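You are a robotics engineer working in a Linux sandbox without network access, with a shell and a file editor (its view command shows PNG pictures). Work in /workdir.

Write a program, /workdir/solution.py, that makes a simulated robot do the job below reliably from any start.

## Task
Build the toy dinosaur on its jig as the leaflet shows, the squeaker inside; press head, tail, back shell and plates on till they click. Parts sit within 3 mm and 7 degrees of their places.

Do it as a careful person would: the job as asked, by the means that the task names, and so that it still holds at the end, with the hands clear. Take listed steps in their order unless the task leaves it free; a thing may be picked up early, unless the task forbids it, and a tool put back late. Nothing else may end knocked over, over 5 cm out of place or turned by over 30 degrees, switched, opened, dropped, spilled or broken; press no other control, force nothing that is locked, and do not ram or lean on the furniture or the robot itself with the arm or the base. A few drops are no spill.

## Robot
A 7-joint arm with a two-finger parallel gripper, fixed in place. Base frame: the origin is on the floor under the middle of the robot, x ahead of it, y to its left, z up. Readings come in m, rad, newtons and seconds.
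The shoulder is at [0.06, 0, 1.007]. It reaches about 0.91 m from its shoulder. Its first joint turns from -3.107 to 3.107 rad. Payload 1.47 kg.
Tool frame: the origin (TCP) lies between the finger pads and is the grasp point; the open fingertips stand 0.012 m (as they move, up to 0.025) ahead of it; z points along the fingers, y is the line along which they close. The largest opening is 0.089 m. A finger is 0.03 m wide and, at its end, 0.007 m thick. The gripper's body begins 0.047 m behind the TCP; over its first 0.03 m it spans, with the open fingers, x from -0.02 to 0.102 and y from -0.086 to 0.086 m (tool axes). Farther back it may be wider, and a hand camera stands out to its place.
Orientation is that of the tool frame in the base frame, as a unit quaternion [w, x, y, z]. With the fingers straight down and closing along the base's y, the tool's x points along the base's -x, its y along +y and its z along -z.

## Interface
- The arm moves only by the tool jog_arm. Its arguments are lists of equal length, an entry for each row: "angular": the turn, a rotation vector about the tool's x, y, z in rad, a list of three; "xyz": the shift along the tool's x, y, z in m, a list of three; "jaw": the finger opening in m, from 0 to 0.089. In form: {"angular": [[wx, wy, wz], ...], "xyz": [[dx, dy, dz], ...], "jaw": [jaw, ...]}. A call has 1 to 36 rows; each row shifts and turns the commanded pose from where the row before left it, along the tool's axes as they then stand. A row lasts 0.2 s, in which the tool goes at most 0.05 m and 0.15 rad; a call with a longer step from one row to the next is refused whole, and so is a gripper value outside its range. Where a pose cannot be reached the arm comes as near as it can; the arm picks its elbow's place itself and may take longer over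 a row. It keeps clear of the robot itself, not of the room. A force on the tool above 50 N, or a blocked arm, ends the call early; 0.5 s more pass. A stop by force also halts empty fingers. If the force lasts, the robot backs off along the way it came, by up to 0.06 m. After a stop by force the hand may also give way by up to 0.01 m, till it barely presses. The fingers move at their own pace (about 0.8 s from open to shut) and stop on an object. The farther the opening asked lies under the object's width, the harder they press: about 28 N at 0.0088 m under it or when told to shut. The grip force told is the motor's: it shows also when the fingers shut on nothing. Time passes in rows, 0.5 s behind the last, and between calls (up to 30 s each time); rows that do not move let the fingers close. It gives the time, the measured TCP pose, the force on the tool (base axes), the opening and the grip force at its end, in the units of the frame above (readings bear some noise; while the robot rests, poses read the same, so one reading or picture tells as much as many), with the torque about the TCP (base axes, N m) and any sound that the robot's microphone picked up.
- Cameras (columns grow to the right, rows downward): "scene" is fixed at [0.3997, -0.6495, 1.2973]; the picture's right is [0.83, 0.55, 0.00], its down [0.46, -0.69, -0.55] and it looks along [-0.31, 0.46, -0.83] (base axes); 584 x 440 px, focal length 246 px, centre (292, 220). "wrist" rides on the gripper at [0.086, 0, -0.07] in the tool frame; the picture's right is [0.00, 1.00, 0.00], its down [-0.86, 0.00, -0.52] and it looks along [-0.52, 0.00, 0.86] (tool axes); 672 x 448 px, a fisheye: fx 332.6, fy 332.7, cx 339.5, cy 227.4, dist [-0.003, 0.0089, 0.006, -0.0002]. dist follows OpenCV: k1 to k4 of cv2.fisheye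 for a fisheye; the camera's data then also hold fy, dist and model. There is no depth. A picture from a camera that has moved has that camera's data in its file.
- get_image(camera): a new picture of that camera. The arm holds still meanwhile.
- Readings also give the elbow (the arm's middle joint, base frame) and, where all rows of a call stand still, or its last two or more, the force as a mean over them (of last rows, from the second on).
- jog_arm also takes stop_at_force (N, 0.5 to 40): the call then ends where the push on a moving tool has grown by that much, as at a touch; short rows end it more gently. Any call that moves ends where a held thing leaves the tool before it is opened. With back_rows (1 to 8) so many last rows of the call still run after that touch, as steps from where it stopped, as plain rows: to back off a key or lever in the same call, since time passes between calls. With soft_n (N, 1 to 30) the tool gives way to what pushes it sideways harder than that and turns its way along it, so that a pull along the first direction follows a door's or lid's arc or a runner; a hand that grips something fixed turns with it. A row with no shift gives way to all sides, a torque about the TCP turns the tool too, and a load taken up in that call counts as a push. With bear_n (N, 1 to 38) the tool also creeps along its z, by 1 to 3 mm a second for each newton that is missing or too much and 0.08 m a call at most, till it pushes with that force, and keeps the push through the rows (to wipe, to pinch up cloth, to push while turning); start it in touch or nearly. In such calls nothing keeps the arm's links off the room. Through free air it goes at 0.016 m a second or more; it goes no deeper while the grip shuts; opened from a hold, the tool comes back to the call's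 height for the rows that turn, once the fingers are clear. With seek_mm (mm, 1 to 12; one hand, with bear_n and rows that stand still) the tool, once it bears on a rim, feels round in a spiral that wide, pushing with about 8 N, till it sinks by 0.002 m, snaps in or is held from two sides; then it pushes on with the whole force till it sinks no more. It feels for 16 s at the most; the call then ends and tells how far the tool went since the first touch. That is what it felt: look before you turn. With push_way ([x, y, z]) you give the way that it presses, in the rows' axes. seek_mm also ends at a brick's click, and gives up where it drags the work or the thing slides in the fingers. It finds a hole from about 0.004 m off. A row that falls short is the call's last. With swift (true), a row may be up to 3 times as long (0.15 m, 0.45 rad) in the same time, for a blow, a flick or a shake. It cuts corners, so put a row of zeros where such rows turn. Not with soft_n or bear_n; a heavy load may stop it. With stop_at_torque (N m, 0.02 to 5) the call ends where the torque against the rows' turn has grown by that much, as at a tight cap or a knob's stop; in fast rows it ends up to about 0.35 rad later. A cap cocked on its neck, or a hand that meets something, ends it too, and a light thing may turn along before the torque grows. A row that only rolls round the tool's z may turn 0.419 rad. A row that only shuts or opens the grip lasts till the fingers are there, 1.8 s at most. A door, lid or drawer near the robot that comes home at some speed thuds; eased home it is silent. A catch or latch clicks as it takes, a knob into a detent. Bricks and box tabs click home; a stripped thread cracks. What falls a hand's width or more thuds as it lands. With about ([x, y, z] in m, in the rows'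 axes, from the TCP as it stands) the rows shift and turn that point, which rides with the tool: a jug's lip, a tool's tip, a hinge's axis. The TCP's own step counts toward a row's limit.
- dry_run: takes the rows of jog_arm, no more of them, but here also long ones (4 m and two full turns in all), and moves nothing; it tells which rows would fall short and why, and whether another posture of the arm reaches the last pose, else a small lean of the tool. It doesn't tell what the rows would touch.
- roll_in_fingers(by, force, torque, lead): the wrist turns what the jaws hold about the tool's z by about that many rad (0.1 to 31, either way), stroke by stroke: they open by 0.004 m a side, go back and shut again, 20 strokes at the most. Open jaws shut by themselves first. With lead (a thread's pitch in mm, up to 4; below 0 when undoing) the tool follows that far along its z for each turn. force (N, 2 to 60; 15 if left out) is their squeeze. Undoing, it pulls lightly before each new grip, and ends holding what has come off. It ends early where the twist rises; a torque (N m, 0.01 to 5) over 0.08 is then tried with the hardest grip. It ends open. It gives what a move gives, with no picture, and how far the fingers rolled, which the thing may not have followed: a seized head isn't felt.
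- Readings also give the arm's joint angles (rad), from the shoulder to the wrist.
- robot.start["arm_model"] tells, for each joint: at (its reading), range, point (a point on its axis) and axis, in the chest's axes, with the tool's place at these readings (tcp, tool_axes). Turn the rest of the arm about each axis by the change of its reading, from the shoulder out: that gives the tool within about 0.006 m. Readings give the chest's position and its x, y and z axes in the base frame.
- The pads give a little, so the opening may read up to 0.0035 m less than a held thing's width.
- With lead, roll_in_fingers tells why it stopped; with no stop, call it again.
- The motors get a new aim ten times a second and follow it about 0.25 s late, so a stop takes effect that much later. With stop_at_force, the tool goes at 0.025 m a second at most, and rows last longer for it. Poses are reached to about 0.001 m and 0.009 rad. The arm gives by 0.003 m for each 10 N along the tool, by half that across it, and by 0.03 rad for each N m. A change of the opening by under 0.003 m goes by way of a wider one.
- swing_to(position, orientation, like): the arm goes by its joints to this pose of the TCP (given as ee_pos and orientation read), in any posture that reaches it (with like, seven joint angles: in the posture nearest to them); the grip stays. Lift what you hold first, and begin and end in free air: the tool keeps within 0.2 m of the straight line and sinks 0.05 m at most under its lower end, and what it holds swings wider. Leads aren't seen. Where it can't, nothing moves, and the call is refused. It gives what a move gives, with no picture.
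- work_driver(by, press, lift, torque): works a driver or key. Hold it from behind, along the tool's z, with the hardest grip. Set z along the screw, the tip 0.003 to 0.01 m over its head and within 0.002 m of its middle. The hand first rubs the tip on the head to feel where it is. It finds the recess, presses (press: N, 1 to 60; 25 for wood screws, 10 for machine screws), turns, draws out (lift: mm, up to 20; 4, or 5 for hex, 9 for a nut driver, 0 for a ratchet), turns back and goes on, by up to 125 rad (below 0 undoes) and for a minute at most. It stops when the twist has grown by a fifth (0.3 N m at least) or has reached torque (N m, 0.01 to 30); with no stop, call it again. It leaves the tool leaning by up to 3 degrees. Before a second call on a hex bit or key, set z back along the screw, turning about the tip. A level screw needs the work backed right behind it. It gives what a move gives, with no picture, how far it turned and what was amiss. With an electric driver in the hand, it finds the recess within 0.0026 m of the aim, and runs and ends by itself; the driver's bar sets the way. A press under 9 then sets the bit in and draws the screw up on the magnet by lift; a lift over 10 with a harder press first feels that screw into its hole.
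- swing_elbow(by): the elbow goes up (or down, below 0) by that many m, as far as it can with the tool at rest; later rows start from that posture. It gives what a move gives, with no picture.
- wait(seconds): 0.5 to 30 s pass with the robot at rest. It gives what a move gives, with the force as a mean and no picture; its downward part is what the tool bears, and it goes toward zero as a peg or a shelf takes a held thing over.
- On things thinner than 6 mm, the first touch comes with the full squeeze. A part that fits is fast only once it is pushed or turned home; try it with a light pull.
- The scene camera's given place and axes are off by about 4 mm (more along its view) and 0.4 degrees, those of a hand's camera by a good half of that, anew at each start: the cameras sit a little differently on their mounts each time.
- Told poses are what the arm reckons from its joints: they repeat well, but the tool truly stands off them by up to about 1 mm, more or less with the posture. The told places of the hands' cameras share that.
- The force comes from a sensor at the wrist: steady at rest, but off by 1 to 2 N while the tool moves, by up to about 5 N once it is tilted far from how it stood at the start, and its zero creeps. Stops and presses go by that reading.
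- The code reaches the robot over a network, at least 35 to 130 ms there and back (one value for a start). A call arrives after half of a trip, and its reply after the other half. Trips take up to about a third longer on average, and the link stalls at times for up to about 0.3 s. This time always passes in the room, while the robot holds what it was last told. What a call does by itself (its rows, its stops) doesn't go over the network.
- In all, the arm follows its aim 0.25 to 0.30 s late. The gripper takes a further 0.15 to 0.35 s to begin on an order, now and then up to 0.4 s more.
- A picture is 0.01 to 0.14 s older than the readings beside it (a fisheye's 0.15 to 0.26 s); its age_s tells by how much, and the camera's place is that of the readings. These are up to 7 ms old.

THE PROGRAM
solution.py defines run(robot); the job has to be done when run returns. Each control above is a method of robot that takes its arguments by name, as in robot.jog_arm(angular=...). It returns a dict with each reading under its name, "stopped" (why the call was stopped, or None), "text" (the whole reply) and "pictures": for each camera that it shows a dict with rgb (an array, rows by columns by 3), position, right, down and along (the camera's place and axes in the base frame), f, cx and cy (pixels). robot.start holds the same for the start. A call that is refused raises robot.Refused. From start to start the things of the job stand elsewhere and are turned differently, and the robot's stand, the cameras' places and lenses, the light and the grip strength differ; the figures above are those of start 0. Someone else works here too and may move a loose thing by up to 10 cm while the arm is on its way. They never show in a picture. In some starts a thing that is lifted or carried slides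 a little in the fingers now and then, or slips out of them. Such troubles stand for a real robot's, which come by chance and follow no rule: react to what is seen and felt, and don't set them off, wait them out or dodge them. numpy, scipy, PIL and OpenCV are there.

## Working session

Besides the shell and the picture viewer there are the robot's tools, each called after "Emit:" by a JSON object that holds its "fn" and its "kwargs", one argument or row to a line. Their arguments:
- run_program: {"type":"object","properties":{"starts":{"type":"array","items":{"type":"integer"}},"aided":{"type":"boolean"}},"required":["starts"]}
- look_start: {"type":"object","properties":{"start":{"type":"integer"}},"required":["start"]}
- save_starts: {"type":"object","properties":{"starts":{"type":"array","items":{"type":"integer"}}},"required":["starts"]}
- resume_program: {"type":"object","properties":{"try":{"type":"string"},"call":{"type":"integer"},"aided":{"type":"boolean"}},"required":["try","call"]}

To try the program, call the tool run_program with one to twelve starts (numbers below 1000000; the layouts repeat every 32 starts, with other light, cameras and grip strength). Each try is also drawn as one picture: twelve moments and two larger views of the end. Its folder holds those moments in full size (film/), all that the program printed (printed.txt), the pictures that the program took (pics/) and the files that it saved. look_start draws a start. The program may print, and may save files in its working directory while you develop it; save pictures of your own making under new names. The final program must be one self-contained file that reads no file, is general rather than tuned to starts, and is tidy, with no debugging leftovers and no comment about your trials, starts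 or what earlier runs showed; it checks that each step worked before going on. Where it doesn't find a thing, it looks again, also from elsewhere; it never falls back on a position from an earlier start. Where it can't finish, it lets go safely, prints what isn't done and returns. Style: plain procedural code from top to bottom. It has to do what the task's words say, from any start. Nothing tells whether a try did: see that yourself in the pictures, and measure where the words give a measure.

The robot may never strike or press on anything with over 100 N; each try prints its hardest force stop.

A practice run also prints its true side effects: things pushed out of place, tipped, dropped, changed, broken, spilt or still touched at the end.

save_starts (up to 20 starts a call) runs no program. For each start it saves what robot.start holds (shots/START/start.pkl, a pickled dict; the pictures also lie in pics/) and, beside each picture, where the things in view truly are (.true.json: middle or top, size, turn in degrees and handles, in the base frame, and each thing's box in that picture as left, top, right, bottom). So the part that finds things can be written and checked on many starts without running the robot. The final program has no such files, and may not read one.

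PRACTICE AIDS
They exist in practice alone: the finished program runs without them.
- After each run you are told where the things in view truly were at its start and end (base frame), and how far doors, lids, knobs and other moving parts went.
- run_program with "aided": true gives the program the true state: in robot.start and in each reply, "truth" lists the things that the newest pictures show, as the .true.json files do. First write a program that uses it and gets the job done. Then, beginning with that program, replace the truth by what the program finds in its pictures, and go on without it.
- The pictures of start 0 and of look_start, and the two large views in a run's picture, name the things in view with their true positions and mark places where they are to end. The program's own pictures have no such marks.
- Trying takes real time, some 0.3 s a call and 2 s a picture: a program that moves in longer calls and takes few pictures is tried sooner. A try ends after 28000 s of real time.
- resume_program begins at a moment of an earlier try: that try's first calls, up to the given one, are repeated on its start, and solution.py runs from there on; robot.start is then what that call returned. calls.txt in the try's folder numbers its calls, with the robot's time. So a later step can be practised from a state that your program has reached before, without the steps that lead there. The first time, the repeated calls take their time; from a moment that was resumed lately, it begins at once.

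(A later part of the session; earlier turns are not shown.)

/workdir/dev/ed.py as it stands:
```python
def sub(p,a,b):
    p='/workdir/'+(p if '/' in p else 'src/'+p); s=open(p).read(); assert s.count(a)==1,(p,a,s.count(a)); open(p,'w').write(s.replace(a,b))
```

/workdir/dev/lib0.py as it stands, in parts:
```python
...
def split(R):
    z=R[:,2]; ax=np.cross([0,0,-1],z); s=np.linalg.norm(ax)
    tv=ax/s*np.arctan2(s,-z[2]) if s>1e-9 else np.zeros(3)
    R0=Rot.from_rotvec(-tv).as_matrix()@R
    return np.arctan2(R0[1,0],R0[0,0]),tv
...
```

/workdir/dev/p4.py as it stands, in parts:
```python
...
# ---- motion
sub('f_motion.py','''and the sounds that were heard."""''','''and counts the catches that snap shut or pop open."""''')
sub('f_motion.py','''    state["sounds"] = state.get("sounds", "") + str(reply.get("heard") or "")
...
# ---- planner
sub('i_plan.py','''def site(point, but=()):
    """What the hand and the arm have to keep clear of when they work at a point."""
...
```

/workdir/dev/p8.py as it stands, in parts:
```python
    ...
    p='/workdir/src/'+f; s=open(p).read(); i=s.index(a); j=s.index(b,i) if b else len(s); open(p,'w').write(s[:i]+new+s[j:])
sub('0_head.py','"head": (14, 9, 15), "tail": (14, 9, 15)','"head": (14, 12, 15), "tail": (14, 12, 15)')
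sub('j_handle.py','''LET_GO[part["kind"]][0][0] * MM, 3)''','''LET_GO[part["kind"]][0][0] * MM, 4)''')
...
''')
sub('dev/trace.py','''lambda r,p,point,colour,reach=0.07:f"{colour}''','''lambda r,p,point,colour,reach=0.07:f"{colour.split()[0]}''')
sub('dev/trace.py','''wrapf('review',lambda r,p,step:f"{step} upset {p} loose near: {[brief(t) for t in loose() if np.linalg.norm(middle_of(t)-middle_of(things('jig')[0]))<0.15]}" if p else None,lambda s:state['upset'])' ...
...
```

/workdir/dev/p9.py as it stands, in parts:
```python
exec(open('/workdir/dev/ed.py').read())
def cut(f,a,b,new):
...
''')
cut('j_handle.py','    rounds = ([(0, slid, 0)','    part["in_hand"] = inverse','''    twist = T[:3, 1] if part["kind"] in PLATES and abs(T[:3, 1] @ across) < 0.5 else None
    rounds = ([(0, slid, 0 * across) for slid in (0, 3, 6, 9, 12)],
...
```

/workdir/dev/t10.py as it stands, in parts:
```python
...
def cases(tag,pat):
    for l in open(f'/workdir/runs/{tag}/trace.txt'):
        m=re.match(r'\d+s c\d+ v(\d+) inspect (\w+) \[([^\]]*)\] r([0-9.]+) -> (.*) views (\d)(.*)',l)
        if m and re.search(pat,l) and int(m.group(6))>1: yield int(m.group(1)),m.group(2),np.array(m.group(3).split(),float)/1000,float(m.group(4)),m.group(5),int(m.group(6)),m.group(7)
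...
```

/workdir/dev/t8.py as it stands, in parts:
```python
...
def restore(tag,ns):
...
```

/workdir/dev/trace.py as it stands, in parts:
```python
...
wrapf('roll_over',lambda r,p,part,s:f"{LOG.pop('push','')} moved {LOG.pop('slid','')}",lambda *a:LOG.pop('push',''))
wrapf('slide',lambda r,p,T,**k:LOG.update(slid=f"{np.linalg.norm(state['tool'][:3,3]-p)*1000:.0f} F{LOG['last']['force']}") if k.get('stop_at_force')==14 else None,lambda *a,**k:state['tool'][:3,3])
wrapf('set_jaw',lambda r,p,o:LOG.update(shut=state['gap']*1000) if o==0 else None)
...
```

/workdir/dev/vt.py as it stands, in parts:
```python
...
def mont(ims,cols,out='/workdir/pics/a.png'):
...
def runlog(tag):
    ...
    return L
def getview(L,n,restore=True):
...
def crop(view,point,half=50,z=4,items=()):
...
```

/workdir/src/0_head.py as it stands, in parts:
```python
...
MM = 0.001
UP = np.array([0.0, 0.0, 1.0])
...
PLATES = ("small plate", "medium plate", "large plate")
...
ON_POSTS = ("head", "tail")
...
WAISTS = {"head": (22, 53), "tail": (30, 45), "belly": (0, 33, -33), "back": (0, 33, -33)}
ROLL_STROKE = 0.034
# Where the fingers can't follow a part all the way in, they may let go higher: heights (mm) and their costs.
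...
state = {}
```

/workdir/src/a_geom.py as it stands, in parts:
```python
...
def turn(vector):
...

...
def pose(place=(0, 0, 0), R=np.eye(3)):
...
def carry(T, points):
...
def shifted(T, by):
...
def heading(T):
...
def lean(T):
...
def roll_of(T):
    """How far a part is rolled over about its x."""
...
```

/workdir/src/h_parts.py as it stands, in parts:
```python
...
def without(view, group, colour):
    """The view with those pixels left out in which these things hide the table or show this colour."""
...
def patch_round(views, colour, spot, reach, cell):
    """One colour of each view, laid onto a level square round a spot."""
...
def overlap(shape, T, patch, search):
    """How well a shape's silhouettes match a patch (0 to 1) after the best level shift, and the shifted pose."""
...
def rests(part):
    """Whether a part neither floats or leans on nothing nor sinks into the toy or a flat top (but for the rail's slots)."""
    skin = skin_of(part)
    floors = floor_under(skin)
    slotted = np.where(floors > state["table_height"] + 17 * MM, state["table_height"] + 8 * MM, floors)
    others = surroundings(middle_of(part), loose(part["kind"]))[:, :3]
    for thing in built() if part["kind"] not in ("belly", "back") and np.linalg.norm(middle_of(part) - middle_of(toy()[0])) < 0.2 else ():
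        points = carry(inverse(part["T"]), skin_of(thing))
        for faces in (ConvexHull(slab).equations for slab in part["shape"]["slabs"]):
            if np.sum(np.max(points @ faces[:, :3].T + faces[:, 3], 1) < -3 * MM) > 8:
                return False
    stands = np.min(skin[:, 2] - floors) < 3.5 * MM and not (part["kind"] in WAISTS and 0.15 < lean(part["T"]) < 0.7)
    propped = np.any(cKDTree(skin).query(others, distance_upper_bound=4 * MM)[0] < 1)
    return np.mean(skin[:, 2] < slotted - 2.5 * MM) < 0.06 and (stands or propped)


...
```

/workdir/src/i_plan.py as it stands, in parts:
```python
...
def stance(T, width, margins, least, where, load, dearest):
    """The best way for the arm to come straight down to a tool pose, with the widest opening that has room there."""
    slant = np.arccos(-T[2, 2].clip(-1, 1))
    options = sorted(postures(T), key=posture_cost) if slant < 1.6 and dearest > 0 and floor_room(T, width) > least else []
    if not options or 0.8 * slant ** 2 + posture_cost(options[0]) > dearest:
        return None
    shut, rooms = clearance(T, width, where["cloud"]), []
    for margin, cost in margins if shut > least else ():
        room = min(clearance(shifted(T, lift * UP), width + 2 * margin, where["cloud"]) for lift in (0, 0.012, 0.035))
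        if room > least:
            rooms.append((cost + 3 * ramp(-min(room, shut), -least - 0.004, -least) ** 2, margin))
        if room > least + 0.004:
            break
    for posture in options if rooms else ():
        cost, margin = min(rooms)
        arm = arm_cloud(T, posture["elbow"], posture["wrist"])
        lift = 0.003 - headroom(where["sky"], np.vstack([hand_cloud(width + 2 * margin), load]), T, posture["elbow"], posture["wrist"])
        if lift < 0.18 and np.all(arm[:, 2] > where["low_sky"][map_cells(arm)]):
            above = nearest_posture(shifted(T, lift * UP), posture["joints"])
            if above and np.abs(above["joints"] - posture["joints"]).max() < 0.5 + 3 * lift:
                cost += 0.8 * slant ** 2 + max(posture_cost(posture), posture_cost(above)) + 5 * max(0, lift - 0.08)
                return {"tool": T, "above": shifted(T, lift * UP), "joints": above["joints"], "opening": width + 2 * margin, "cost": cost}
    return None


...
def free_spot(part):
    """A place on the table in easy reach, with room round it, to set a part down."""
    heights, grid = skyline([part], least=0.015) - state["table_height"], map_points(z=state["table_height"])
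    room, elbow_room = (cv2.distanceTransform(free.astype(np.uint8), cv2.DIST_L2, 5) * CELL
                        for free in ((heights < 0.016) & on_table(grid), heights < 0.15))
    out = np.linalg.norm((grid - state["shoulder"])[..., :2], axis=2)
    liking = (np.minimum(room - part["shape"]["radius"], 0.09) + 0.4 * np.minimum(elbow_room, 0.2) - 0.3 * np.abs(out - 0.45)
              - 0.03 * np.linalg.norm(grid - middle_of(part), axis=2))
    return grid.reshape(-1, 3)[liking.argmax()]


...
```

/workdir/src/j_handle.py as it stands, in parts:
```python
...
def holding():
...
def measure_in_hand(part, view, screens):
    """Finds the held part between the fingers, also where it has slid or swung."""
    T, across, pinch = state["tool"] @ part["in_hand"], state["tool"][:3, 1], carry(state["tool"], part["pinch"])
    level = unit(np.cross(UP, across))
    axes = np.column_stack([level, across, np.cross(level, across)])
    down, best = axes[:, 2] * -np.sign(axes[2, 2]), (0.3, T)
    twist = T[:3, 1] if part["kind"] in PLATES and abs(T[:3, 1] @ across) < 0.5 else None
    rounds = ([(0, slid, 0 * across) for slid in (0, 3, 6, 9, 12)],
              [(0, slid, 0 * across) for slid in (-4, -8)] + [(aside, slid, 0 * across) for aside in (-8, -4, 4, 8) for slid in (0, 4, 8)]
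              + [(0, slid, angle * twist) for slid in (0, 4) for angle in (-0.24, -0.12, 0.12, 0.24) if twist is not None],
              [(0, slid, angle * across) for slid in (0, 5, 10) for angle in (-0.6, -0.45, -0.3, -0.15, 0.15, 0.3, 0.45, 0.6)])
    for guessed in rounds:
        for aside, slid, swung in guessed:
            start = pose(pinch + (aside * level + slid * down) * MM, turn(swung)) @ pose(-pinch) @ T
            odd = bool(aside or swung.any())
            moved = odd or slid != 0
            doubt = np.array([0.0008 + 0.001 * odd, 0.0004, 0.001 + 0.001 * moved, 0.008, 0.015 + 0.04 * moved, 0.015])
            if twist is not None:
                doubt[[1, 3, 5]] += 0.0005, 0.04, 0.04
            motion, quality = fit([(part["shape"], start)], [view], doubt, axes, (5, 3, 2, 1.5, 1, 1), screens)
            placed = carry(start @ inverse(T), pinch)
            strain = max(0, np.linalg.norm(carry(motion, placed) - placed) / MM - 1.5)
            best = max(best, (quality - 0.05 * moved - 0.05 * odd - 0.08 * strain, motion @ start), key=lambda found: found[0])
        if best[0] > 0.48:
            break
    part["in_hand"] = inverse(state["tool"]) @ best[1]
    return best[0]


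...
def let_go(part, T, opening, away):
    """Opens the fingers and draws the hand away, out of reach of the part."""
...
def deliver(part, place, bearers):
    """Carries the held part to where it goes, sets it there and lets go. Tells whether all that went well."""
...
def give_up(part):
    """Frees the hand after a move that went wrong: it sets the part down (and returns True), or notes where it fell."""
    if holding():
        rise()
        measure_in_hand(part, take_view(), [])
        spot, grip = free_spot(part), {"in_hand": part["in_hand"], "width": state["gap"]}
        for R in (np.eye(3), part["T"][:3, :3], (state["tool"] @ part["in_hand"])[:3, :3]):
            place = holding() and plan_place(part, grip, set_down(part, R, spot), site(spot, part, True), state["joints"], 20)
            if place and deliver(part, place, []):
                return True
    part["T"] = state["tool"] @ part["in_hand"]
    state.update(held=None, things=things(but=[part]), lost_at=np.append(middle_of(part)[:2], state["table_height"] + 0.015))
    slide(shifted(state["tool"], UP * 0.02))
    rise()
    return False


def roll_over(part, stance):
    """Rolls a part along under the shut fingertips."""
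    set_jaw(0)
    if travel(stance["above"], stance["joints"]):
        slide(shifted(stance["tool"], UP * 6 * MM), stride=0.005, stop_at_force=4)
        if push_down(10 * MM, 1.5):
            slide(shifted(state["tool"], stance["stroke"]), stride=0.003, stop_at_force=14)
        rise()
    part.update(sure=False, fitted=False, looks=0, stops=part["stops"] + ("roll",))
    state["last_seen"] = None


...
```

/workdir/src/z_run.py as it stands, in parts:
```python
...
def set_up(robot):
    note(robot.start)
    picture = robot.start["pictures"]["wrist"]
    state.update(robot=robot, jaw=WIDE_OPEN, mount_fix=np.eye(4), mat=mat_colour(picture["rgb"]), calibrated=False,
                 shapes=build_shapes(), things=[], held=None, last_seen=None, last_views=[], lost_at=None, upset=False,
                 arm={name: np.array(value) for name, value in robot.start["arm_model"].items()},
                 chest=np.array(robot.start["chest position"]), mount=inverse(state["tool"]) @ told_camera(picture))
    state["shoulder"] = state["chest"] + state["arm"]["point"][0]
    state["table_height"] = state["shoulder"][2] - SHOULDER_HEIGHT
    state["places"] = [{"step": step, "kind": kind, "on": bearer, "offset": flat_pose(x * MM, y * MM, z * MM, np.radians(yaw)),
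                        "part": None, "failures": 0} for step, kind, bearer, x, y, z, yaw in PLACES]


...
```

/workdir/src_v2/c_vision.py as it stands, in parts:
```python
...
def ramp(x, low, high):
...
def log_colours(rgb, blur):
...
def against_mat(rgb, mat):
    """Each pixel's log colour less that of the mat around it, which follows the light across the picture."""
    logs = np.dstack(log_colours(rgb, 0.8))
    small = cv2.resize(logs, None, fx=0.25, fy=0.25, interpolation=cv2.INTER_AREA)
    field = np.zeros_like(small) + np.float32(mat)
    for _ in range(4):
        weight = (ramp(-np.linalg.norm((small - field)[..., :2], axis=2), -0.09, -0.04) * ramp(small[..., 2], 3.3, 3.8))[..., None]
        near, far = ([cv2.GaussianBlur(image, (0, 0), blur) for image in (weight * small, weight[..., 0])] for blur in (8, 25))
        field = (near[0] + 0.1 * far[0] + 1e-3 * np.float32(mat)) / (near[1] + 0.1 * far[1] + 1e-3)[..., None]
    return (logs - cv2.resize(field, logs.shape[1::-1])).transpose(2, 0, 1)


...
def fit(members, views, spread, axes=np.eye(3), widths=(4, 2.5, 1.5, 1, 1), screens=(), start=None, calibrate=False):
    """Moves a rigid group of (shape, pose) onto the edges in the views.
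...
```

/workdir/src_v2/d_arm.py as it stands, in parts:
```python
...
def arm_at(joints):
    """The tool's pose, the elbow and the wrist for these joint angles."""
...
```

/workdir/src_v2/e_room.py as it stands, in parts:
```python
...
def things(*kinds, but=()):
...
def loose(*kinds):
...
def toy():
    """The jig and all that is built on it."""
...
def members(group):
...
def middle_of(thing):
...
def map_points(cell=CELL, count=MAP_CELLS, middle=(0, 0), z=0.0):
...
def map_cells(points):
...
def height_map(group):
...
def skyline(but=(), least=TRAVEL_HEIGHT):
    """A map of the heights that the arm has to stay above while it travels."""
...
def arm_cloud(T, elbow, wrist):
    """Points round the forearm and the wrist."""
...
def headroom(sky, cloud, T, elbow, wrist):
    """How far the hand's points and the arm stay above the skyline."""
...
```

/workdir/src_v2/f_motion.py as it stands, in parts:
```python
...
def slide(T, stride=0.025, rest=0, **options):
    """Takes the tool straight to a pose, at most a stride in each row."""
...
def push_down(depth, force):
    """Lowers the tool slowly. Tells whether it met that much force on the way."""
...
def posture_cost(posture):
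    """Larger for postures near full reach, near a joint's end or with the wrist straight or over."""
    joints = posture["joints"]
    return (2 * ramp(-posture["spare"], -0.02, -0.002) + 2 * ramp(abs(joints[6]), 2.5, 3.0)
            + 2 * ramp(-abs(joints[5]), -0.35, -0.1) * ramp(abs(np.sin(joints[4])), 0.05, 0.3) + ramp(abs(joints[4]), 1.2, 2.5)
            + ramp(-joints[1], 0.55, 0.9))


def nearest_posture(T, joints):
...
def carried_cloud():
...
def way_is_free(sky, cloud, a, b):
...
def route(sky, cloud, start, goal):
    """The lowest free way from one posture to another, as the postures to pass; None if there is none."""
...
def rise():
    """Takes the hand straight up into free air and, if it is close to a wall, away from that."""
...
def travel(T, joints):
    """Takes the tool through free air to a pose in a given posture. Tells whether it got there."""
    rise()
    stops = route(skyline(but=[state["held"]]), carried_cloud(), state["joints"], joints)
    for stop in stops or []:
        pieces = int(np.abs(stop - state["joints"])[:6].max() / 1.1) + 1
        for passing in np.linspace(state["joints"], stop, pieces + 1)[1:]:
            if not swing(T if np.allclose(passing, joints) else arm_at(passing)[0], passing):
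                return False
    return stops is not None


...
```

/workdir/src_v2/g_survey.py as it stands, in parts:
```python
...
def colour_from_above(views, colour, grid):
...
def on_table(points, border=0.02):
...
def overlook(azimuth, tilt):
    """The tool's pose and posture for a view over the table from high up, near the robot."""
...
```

View /workdir/pics/a.png

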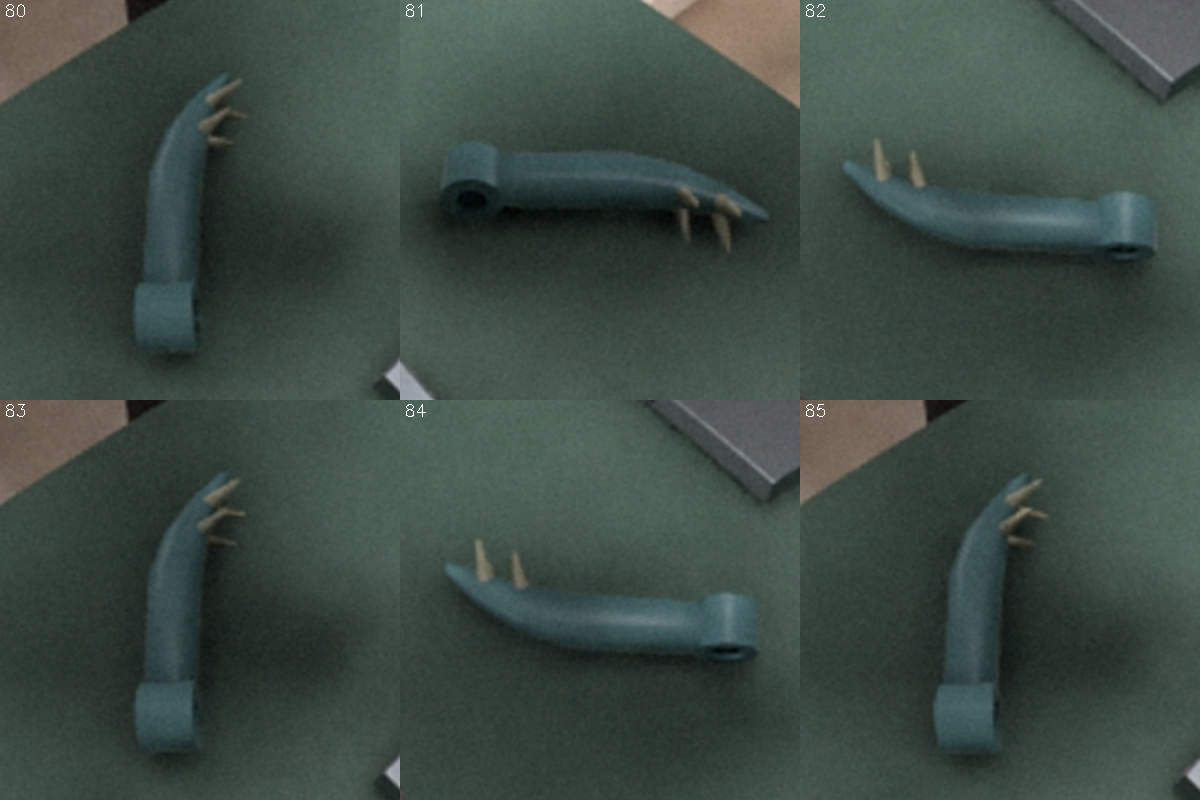

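```bash
cd /workdir && awk '$1+0>=560 && $1+0<=790' runs/026_start148/trace.txt | cut -c1-170; awk '$1+0>=95 && $1+0<=125' runs/026_start151/trace.txt | cut -c1-200; sed -n 52,60p runs/026_start151/calls.txt;  awk '$1+0>=430 && $1+0<=620' runs/026_start145/trace.txt | grep -v " aim " | cut -c1-220; cat > /tmp/v.py <<'EOF'
exec(open('/workdir/dev/t8.py').read().split("if __name__")[0])
ims=[]
L,V=restore('026_start145',[69,70,73,74])
for v in V:
    t=[x for x in v['truth'] if x['name']=='dinosaur tail'][0]; print(t)
    ims.append(crop(v,t['centre'],130,1.5))
L,V=restore('026_start135',[70,71,72,73,74])
b=[t for t in loose('back')][0]
for v in V[:4]:
    ims.append(crop(v,middle_of(b),130,1.5,[(b['shape'],b['T'])]))
mont(ims,4)
EOF
python3 /tmp/v.py
```

```text
569s c405 v80 pick_up False gap 16.0/15.8
570s c406 v80 STOPPED stopped in row 1: the held thing left the tool; the commanded pose is now the measured one
570s c406 v80 give_up LOST small plate
588s c419 v84 inspect small [ 654.7 -576.   755.1] r0.16 -> small plate [ 589.5 -622.3  742.8] q0.84 L90 h92 views 2 truth [-2.5 -2.3 -2.2] L90
596s c425 v86 inspect small [ 589.5 -622.3  742.8] r0.07 -> small plate [ 590.3 -620.8  745. ] q0.84 L90 h91 views 2 truth [-1.7 -0.8  0. ] L90
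606s c431 v88 sits back home [ 0.5 -0.   0.9] -0.2 cs0.80
606s c431 v88 plan_step small plate STAGE-lying c26.0(p3.3 q2.5) y6 s-12 d3 t45/45 m7
623s c440 v89 come_down floor -0.4 miss [-0.5 -0.4 -0.4]
627s c443 v89 pick_up True gap 28.8/29.0
633s c448 v90 aim hand q0.73 [-0.5  0.7 -1.8] [-1.3 -0.3 -2.1] truth [-0.2 -2.1 -0.1] L91 goal [0. 0. 0.]
656s c463 v92 inspect small [372.5  -7.5 745. ] r0.07 -> small plate [372.8  -6.2 745. ] q0.80 L90 h54 views 2 truth [-0.2 -1.2  0. ] L90
656s c463 v92 plan_step small plate c11.0(p3.3 q2.9) y2.5 s-12 d2 t60/30 m7
677s c474 v93 come_down floor 0.3 miss [ 0.  -0.5  0.4]
682s c477 v93 pick_up True gap 16.0/15.8
682s c477 v93 travel NOROUTE
682s c477 v93 deliver FAILED gap 16.0
683s c479 v94 travel NOROUTE
683s c479 v94 deliver FAILED gap 16.0
683s c479 v94 travel NOROUTE
683s c479 v94 deliver FAILED gap 16.0
683s c479 v94 travel NOROUTE
683s c479 v94 deliver FAILED gap 16.0
685s c480 v94 give_up LOST small plate
712s c497 v98 inspect small [371.8  -6.3 755.1] r0.16 -> small plate [461.8 -14.6 745. ] q0.77 L90 h10 views 2 truth [-0.2 -0.6  0. ] L90
722s c505 v100 inspect small [461.8 -14.6 745. ] r0.07 -> small plate [461.2 -14.8 745. ] q0.80 L90 h10 views 2 truth [-0.8 -0.8  0. ] L90
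730s c511 v102 sits back home [ 0.6 -0.2  0.8] -0.1 cs0.89
730s c511 v102 plan_step small plate STAGE-lying c21.7(p3.1 q0.6) y6 s-3 d3 t0/0 m7
755s c523 v103 pick_up True gap 28.8/29.0
761s c526 v104 aim hand q0.80 [-1.7  0.6 -0.9] [0.8 0.2 0.5] truth [-0.6 -1.9 -0.3] L90 goal [0. 0. 0.]
779s c539 v106 inspect small [372.5  -7.5 745. ] r0.07 -> small plate [373.9  -6.4 745. ] q0.79 L90 h-126 views 2 truth [-0.1 -1.4  0. ] L90
779s c539 v106 plan_step small plate c10.9(p3.2 q2.9) y2.5 s-12 d2 t60/30 m7
103s c52 v15 come_down floor 0.0 miss [-0.4  0.1 -0.4]
107s c55 v15 pick_up True gap 22.8/22.5
108s c56 v15 travel FAILED miss 568.6 goal [ 447.6 -106.7  839.7] j [-0.3 -0.1  0.   2.6  0.4  0.5 -1.3] at [-0.9  0.9 -0.   1.2  0.2  0.8 -0.5]
108s c56 v15 deliver FAILED gap 22.8
113s c62 v17 aim hand q0.64 [-1.5  0.9 -0.8] [-0.3 -1.  -0.1] truth [ 0.6 -0.6 -0.4] L1 goal [0. 0. 0.]
123s c68 v17 give_up set down
52 103.4 s jog_arm
53 104.8 s jog_arm
54 106.0 s jog_arm
55 106.9 s jog_arm
56 107.7 s jog_arm
57 108.5 s jog_arm
58 109.5 s wait
59 109.5 s get_image
60 111.9 s swing_to
433s c325 v65 pick_up True gap 18.0/18.6
438s c327 v65 STOPPED the held thing left the tool; the commanded pose is now the measured one
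438s c327 v65 travel FAILED miss 55.5 goal [ 494.5 -177.8  867.3] j [-0.4  0.1  0.   2.2 -0.   0.8 -1.9] at [-0.3  0.1 -0.1  2.2  0.   0.8 -1.5]
438s c328 v65 give_up LOST tail
460s c341 v69 inspect tail [ 460.3 -214.6  755. ] r0.16 -> tail [ 415.6 -181.   751.8] q0.74 L49 r-45 h-166 views 2 truth [ 1.6  6.  -6.2] L50
472s c347 v71 inspect tail [ 415.6 -181.   751.8] r0.07 -> tail [ 415.2 -185.1  757.4] q0.80 L49 r-45 h-166 views 2 truth [ 1.2  1.9 -0.6] L50
479s c353 v73 sits belly home [ 0.3 -0.9  0.3] -0.2 cs0.80
479s c353 v73 sits squeaker home [-0.1  0.1  0.2] 0.0 cs0.97
479s c353 v73 sits head home [-0.   0.4  0. ] 0.0 cs0.74
479s c353 v73 plan_step tail c12.8(p8.7 q1.3) y0 s-12 d2 t41/30 m10
520s c361 v74 come_down floor 1.7 miss [ 0.2  0.4 -0.5]
524s c364 v74 pick_up True gap 18.8/18.6
582s c417 v83 set_in ok short 10.0 F[0.2, 0.9, -0.3] 4N:3.5 4N:3.8 4N:2.2 4N:4.8 4N:3.0 4N:2.9 4N:2.0 4N:8.4
592s c424 v83 HEARD snap
593s c425 v83 press tail True 3N:11.0
601s c432 v85 sits tail home [0.6 0.5 0.8] -1.7 cs0.77
607s c438 v87 sits belly home [-0.2 -0.7  0.2] 0.2 cs0.82
607s c438 v87 sits squeaker home [ 0.3  0.1 -0. ] 0.0 cs0.85
607s c438 v87 sits head home [ 0.1  0.2 -0.1] 0.1 cs0.75
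607s c438 v87 sits tail home [0.3 0.4 0.8] -2.0 cs0.85
616s c444 v89 inspect back [507.5 190.1 765.1] r0.07 -> back [506.6 191.3 765.1] q0.81 L0 h87 views 2 truth [1.6 1.3 0.1] L0
616s c444 v89 plan_step back c2.3(p1.2 q0.1) y0 s0 d2 t0/0 m7
{'name': 'dinosaur tail', 'centre': [0.414, -0.187, 0.758], 'size': [0.097, 0.019, 0.03], 'yaw': -166.0, 'tilt': 50, 'foot_top_z': [0.723, 0.793]}
{'name': 'dinosaur tail', 'centre': [0.414, -0.187, 0.758], 'size': [0.097, 0.019, 0.03], 'yaw': -166.0, 'tilt': 50, 'foot_top_z': [0.723, 0.793]}
{'name': 'dinosaur tail', 'centre': [0.414, -0.187, 0.758], 'size': [0.097, 0.019, 0.03], 'yaw': -166.0, 'tilt': 50, 'foot_top_z': [0.723, 0.793]}
{'name': 'dinosaur tail', 'centre': [0.5, -0.222, 0.858], 'size': [0.097, 0.019, 0.03], 'yaw': -81.0, 'tilt': 10, 'foot_top_z': [0.835, 0.881]}
```

View /workdir/pics/a.png

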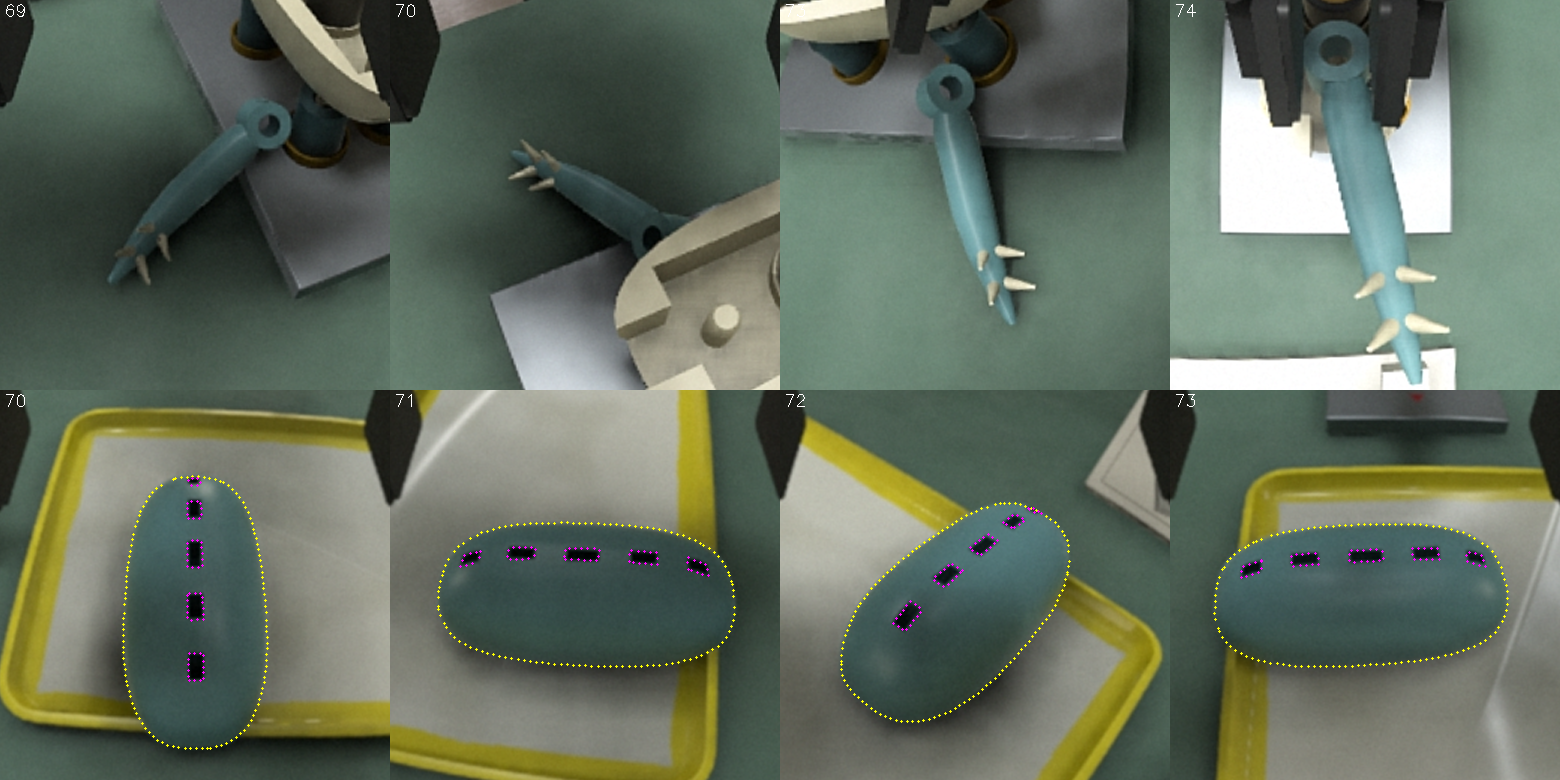

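```bash
cd /workdir && cat > /tmp/v.py <<'EOF'
exec(open('/workdir/dev/t8.py').read().split("if __name__")[0])
for tag,n,kind in (('026_start148',93,'small plate'),('026_start151',15,'leg')):
    L,V=restore(tag,[n]); 
    part=[t for t in things() if 'in_hand' in t and not t['built']]; print([p['kind'] for p in part]); part=part[-1]; state['held']=part
    sky,cloud=skyline(but=[part]),carried_cloud()
    T,e,w=arm_at(state['joints']); print(state['joints'],T[:3,3],state['tool'][:3,3],'headroom',headroom(sky,cloud,T,e,w),'radial',np.linalg.norm((T[:3,3]-state['shoulder'])[:2]))
    pts=np.vstack([carry(T,cloud),arm_cloud(T,e,w)]); k=np.argmin(pts[:,2]-sky[map_cells(pts)]); print(k,len(cloud),pts[k],sky[map_cells(pts)][k])
    if kind=='leg':
        g=np.array([-0.3,-0.1,0,2.6,0.4,0.5,-1.3]); T,e,w=arm_at(g); print(T[:3,3],headroom(sky,cloud,T,e,w)); print(route(sky,cloud,state['joints'],g))
    else:
        for lift in (0,0.03,0.06,0.1,0.16):
            p=nearest_posture(shifted(T,UP*lift),state['joints']); print(lift,p and p['joints'],p and way_is_free(sky,cloud,state['joints'],p['joints']))
        print(route(sky,cloud,state['joints'],overlook(0,0.5)[1]))
L,V=restore('026_start135',[70,71,72,73,74]); b=loose('back')[0]
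print(rests(b),fit(members([b]),V[:4],[1e-4]*6,screens=members(things('tray')))[1])
patch=patch_round(V[:4],'teal',middle_of(b),0.17,0.0012); print(overlap(b['shape'],b['T'],patch,0)[0])
mont([np.dstack([v['maps']['teal']*255]*3).astype(np.uint8)[::-1,::-1] for v in V[:2]]+[v['rgb'][::-1,::-1] for v in V[:2]],2)
EOF
python3 /tmp/v.py
```

```text
['small plate']
[ 2.217  0.929 -0.874  2.915  1.932 -0.25   0.145] [0.3587 0.0032 0.8286] [0.3588 0.0038 0.8285] headroom 0.0019314036028295067 radial 0.29871356787291087
927 989 [ 0.3736 -0.0093  0.802 ] 0.8001
0 [ 1.0057  0.4888  0.      2.9654  1.4548 -1.0519  0.3602] False
0.03 [ 1.0116  0.3208  0.      2.9764  1.5515 -1.0398  0.179 ] False
0.06 [ 1.009   0.1566  0.      2.9682  1.6497 -1.0451 -0.0205] False
0.1 [ 0.9943 -0.0425  0.      2.9311  1.7669 -1.0757 -0.2892] False
0.16 [ 0.9608 -0.2741  0.      2.8311  1.8973 -1.149  -0.6503] False
None
['leg']
[-0.881  0.838 -0.007  1.248  0.162  0.819 -0.468] [ 0.532  -0.5463  0.8418] [ 0.5317 -0.5468  0.8419] headroom 0.005358046073373979 radial 0.7218640455691087
943 1088 [ 0.5291 -0.5561  0.8054] 0.7999999999999998
[ 0.4513 -0.1001  0.8445] 0.007807661366424634
[array([-0.3, -0.1,  0. ,  2.6,  0.4,  0.5, -1.3])]
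True 0.6168255196440438
0.3572860062122345
```

View /workdir/pics/a.png

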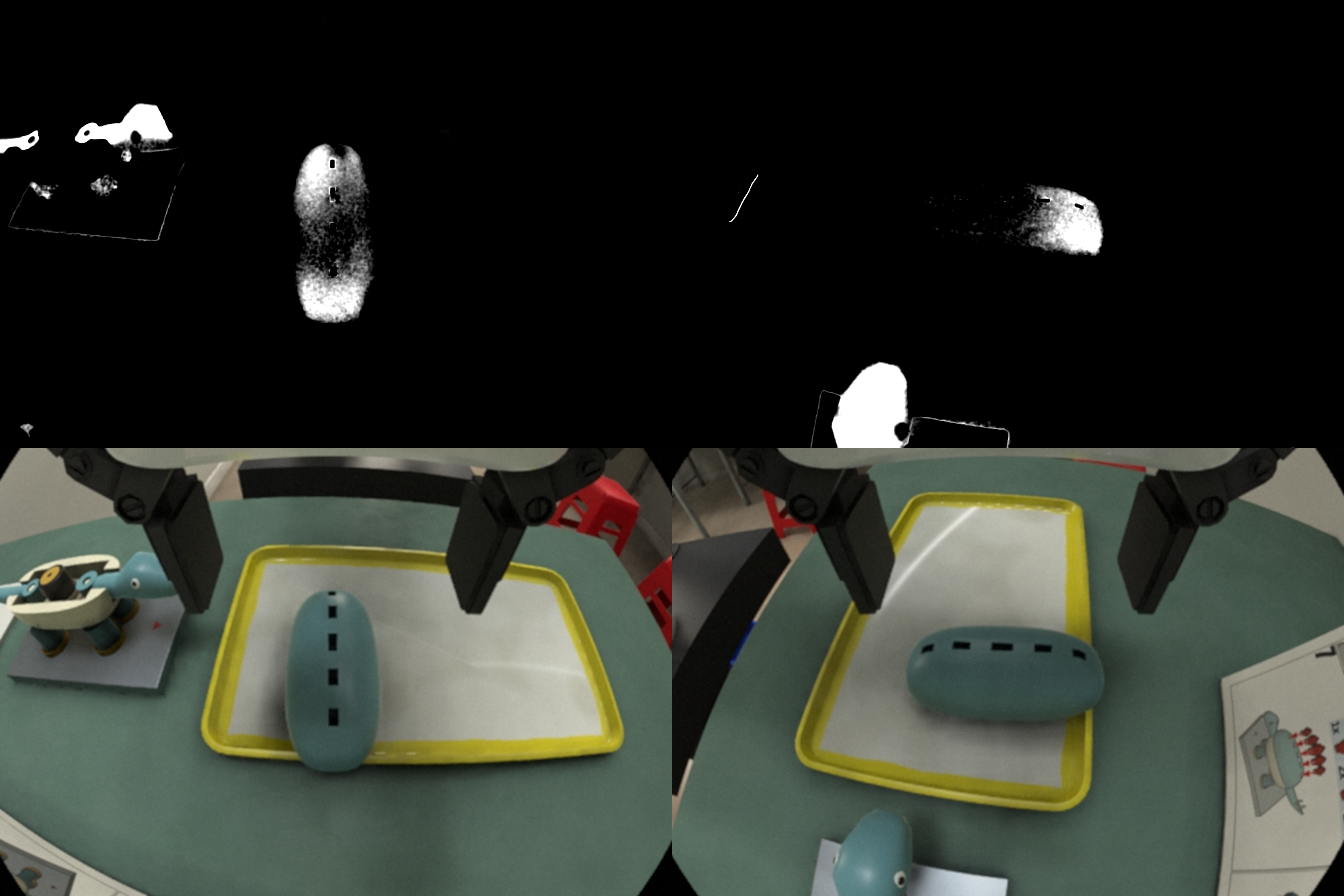

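```bash
cd /workdir && cat > dev/t11.py <<'EOF'
# colour map variants: silhouette match of sure parts and false teal on the mat
exec(open('/workdir/dev/t8.py').read().split("if __name__")[0])
import re
def variant(plan):
    def against(rgb, mat):
        logs = np.dstack(log_colours(rgb, 0.8))
        small = cv2.resize(logs, None, fx=0.25, fy=0.25, interpolation=cv2.INTER_AREA)
        field = np.zeros_like(small) + np.float32(mat)
        for local in plan:
            weight = (ramp(-np.linalg.norm((small - field)[..., :2], axis=2), -0.09, -0.04) * ramp(small[..., 2], 3.3, 3.8))[..., None]
            near, far = ([cv2.GaussianBlur(image, (0, 0), blur) for image in (weight * small, weight[..., 0])] for blur in (8, 25))
            field = (local*near[0] + 0.1 * far[0] + 1e-3 * np.float32(mat)) / (local*near[1] + 0.1 * far[1] + 1e-3)[..., None]
        return (logs - cv2.resize(field, logs.shape[1::-1])).transpose(2, 0, 1)
    return against
PLANS=[(1,1,1,1),(0,0,0,1),(0,0,1,1),(0,0,0,0.2),(0.1,0.1,0.1,0.1),(0,0,0,0)]
rows=[]
for tag in sys.argv[1:]:
    L=runlog(tag)
    for l in open(f'/workdir/runs/{tag}/trace.txt'):
        m=re.match(r'\d+s c\d+ v(\d+) inspect (back|head|tail|belly|leg) .*-> (\w+) .* views (\d).*truth',l)
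        if not m or m.group(2)!=m.group(3): continue
        v=int(m.group(1)); kind=m.group(2)
        if v>=len(L['views']): continue
        p=np.array(re.search(r'-> \w+ \[([^\]]*)\]',l).group(1).split(),float)/1000
        row=[]
        for plan in PLANS:
            against_mat=variant(plan); getview(L,v); part=min(things(kind),key=lambda t:np.linalg.norm(middle_of(t)-p))
            V=[getview(L,n,False) for n in (v-2,v-1)]; col=part['shape']['colour']
            V2=[without(w,things(but=[part]),col) for w in V]
            row.append(overlap(part['shape'],part['T'],patch_round(V2,col,p,2*part['shape']['radius']+0.02,0.001),0)[0])
            grid=map_points(0.004,100,p[:2],state['table_height']); bare=on_table(grid)&(cv2.dilate(height_map(things()),np.ones((13,13)))[map_cells(grid.reshape(-1,3))].reshape(100,100)==0)
            row.append(np.sum(colour_from_above(V2,'teal',grid)*bare))
        rows.append(row)
        if min(row[::2])<0.6: print(tag,v,kind,np.round(row[::2],2))
rows=np.array(rows); print(len(rows)); print('mean',rows[:,::2].mean(0),'p5',np.percentile(rows[:,::2],5,axis=0)); print('false',rows[:,1::2].mean(0),np.percentile(rows[:,1::2],95,axis=0))
EOF
export OMP_NUM_THREADS=1; nproc; (python3 dev/t11.py $(cd runs; ls -d 026_*) > /tmp/o1 &  python3 dev/t11.py $(cd runs; ls -d 024_*) > /tmp/o2; wait); cat /tmp/o1 /tmp/o2
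```

```text
1
026_start129 69 tail [0.55 0.57 0.57 0.58 0.58 0.58]
026_start135 74 back [0.44 0.75 0.66 0.79 0.78 0.82]
026_start135 78 back [0.36 0.68 0.58 0.72 0.71 0.75]
026_start151 41 leg [0.58 0.64 0.62 0.67 0.68 0.68]
104
mean [0.8084 0.8179 0.815  0.8179 0.8166 0.8125] p5 [0.6653 0.7002 0.6729 0.709  0.707  0.7109]
false [0.4659 0.4688 0.4678 0.4707 0.4709 0.4792] [0.0135 0.0135 0.0135 0.0117 0.0093 0.0017]
99
mean [0.8392 0.8438 0.8422 0.8433 0.8423 0.839 ] p5 [0.7169 0.7455 0.7434 0.7491 0.7477 0.7454]
false [0.0444 0.0444 0.0444 0.0442 0.044  0.0436] [0. 0. 0. 0. 0. 0.]
```

```bash
cd /workdir && cat > /tmp/e3.py <<'EOF'
exec(open('/workdir/dev/ed.py').read())
sub('c_vision.py','''    for _ in range(4):
        weight =''','''    for local in (0, 0, 0, 2):
        weight =''')
sub('c_vision.py','''(near[0] + 0.1 * far[0] + 1e-3 * np.float32(mat)) / (near[1] + 0.1 * far[1] + 1e-3)[..., None]''','''(local * near[0] + far[0] + 0.01 * np.float32(mat)) / (local * near[1] + far[1] + 0.01)[..., None]''')
sub('f_motion.py','''            + ramp(-joints[1], 0.55, 0.9))''','''            + ramp(-joints[1], 0.55, 0.9) + 5 * ramp(joints[3], 2.7, 2.95))''')
sub('f_motion.py','''    rise()
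    stops = route(skyline(but=[state["held"]]), carried_cloud(), state["joints"], joints)
    for stop in stops or []:''','''    rise()
    sky, cloud = skyline(but=[state["held"]]), carried_cloud()
    for _ in range(3):
        stops = route(sky, cloud, state["joints"], joints) or route(cv2.erode(sky, np.ones((3, 3))), cloud, state["joints"], joints)
        if stops or abs(state["joints"][2]) < 0.3:
            break
        slide(shifted(state["tool"], UP * 0.06))
    for stop in stops or []:''')
sub('f_motion.py','''"""Takes the tool through free air to a pose in a given posture. Tells whether it got there."""''','''"""Takes the tool through free air to a pose in a given posture, from higher up if the elbow is swung aside. Tells whether it got there."""''')
sub('i_plan.py','''- 0.3 * np.abs(out - 0.45)
''','''- 0.3 * np.abs(out - 0.48)
              - 0.5 * np.maximum(0.42 - out, 0) ''')
sub('i_plan.py',''' 0)               - 0.03''',''' 0) - 0.03''')
sub('j_handle.py','''            if place and deliver(part, place, []):
                return True
''','''            if place and deliver(part, place, []):
                return True
    if holding() and push_down(0.2, 3):
        let_go(part, state["tool"] @ part["in_hand"], 0, UP * 0.02)
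        return True
''')
sub('j_handle.py','''        if push_down(10 * MM, 1.5):
            slide(shifted(state["tool"], stance["stroke"]), stride=0.003, stop_at_force=14)''','''        if push_down(12 * MM, 3):
            slide(shifted(state["tool"], stance["stroke"]), stride=0.0012, bear_n=4)''')
sub('0_head.py','ROLL_STROKE = 0.034','ROLL_STROKE = 0.026')
sub('dev/trace.py',"k.get('stop_at_force')==14","k.get('bear_n')")
sub('j_handle.py','''    twist = T[:3, 1] if part["kind"] in PLATES and abs(T[:3, 1] @ across) < 0.5 else None
    rounds = ([(0, slid, 0 * across) for slid in (0, 3, 6, 9, 12)],
              [(0, slid, 0 * across) for slid in (-4, -8)] + [(aside, slid, 0 * across) for aside in (-8, -4, 4, 8) for slid in (0, 4, 8)]
              + [(0, slid, angle * twist) for slid in (0, 4) for angle in (-0.24, -0.12, 0.12, 0.24) if twist is not None],
              [(0, slid, angle * across) for slid in (0, 5, 10) for angle in (-0.6, -0.45, -0.3, -0.15, 0.15, 0.3, 0.45, 0.6)])
    for guessed in rounds:
        for aside, slid, swung in guessed:
            start = pose(pinch + (aside * level + slid * down) * MM, turn(swung)) @ pose(-pinch) @ T
            odd = bool(aside or swung.any())
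            moved = odd or slid != 0
            doubt = np.array([0.0008 + 0.001 * odd, 0.0004, 0.001 + 0.001 * moved, 0.008, 0.015 + 0.04 * moved, 0.015])
            if twist is not None:
                doubt[[1, 3, 5]] += 0.0005, 0.04, 0.04
''','''    edgewise = part["kind"] in PLATES and abs(T[:3, 1] @ across) < 0.5
    twists = (-0.24, -0.12, 0.12, 0.24) if edgewise or part["kind"] in ON_POSTS else ()
    swings = (-0.6, -0.45, -0.3, -0.15, 0.15, 0.3, 0.45, 0.6)
    rounds = ([(0, slid, 0, 0) for slid in (0, 3, 6, 9, 12)],
              [(0, slid, 0, 0) for slid in (-4, -8)] + [(aside, slid, 0, 0) for aside in (-8, -4, 4, 8) for slid in (0, 4, 8)]
              + [(0, slid, 0, twisted) for slid in (0, 4) for twisted in twists],
              [(0, slid, swung, 0) for slid in (0, 5, 10) for swung in swings],
              [(0, 0, swung, twisted) for swung in swings[2:6] for twisted in twists])
    for guessed in rounds:
        for aside, slid, swung, twisted in guessed:
            R = turn(swung * across + twisted * T[:3, 1 if edgewise else 2])
            start = pose(pinch + (aside * level + slid * down) * MM, R) @ pose(-pinch) @ T
            odd = bool(aside or swung or twisted)
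            moved = odd or slid != 0
            doubt = np.array([0.0008 + 0.001 * odd, 0.0004, 0.001 + 0.001 * moved, 0.008, 0.015 + 0.04 * moved, 0.015])
            if edgewise or twisted:
                doubt[[1, 3, 5]] += 0.0005, 0.04, 0.04
''')
EOF
python3 /tmp/e3.py; sed -n '/^def free_spot/,/^def set_down/p' src/i_plan.py; cat > /tmp/v.py <<'EOF'
exec(open('/workdir/dev/t8.py').read().split("if __name__")[0])
ims=[]
for n in (74,75,80):
    L,V=restore('026_start145',[n]); part=loose('tail')[0]; state['held']=part
    q=measure_in_hand(part,V[0],members(toy())); T=state['tool']@part['in_hand']; print(q,carry(T,part['shape']['middle']),np.degrees(lean(T)),np.degrees(heading(T)),np.degrees(roll_of(T)),[x for x in V[0]['truth'] if 'tail' in x['name']])
    ims.append(crop(V[0],carry(T,part['shape']['middle']),150,1.6,[(part['shape'],T)]))
mont(ims,3)
EOF
OMP_NUM_THREADS=1 python3 /tmp/v.py
```

```text
def free_spot(part):
    """A place on the table in easy reach, with room round it, to set a part down."""
    heights, grid = skyline([part], least=0.015) - state["table_height"], map_points(z=state["table_height"])
    room, elbow_room = (cv2.distanceTransform(free.astype(np.uint8), cv2.DIST_L2, 5) * CELL
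                        for free in ((heights < 0.016) & on_table(grid), heights < 0.15))
    out = np.linalg.norm((grid - state["shoulder"])[..., :2], axis=2)
    liking = (np.minimum(room - part["shape"]["radius"], 0.09) + 0.4 * np.minimum(elbow_room, 0.2) - 0.3 * np.abs(out - 0.48)
              - 0.5 * np.maximum(0.42 - out, 0) - 0.03 * np.linalg.norm(grid - middle_of(part), axis=2))
    return grid.reshape(-1, 3)[liking.argmax()]


def set_down(part, R, spot):
0.6119713422021185 [ 0.5015 -0.221   0.8533] 8.650958915426132 -80.41894931324744 -0.13656932354487988 [{'name': 'dinosaur tail', 'centre': [0.5, -0.222, 0.858], 'size': [0.097, 0.019, 0.03], 'yaw': -81.0, 'tilt': 10, 'foot_top_z': [0.835, 0.881]}]
0.6258871453809276 [ 0.5019 -0.22    0.8312] 9.310768476943846 -80.57123635034111 -0.4327008361152188 [{'name': 'dinosaur tail', 'centre': [0.5, -0.221, 0.834], 'size': [0.097, 0.019, 0.03], 'yaw': -81.0, 'tilt': 10, 'foot_top_z': [0.811, 0.858]}]
0.6419853994735902 [ 0.5013 -0.2204  0.8298] 8.721306487216456 -80.6638211084893 -0.6381884488571288 [{'name': 'dinosaur tail', 'centre': [0.5, -0.221, 0.834], 'size': [0.097, 0.019, 0.03], 'yaw': -81.0, 'tilt': 10, 'foot_top_z': [0.811, 0.857]}]
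```

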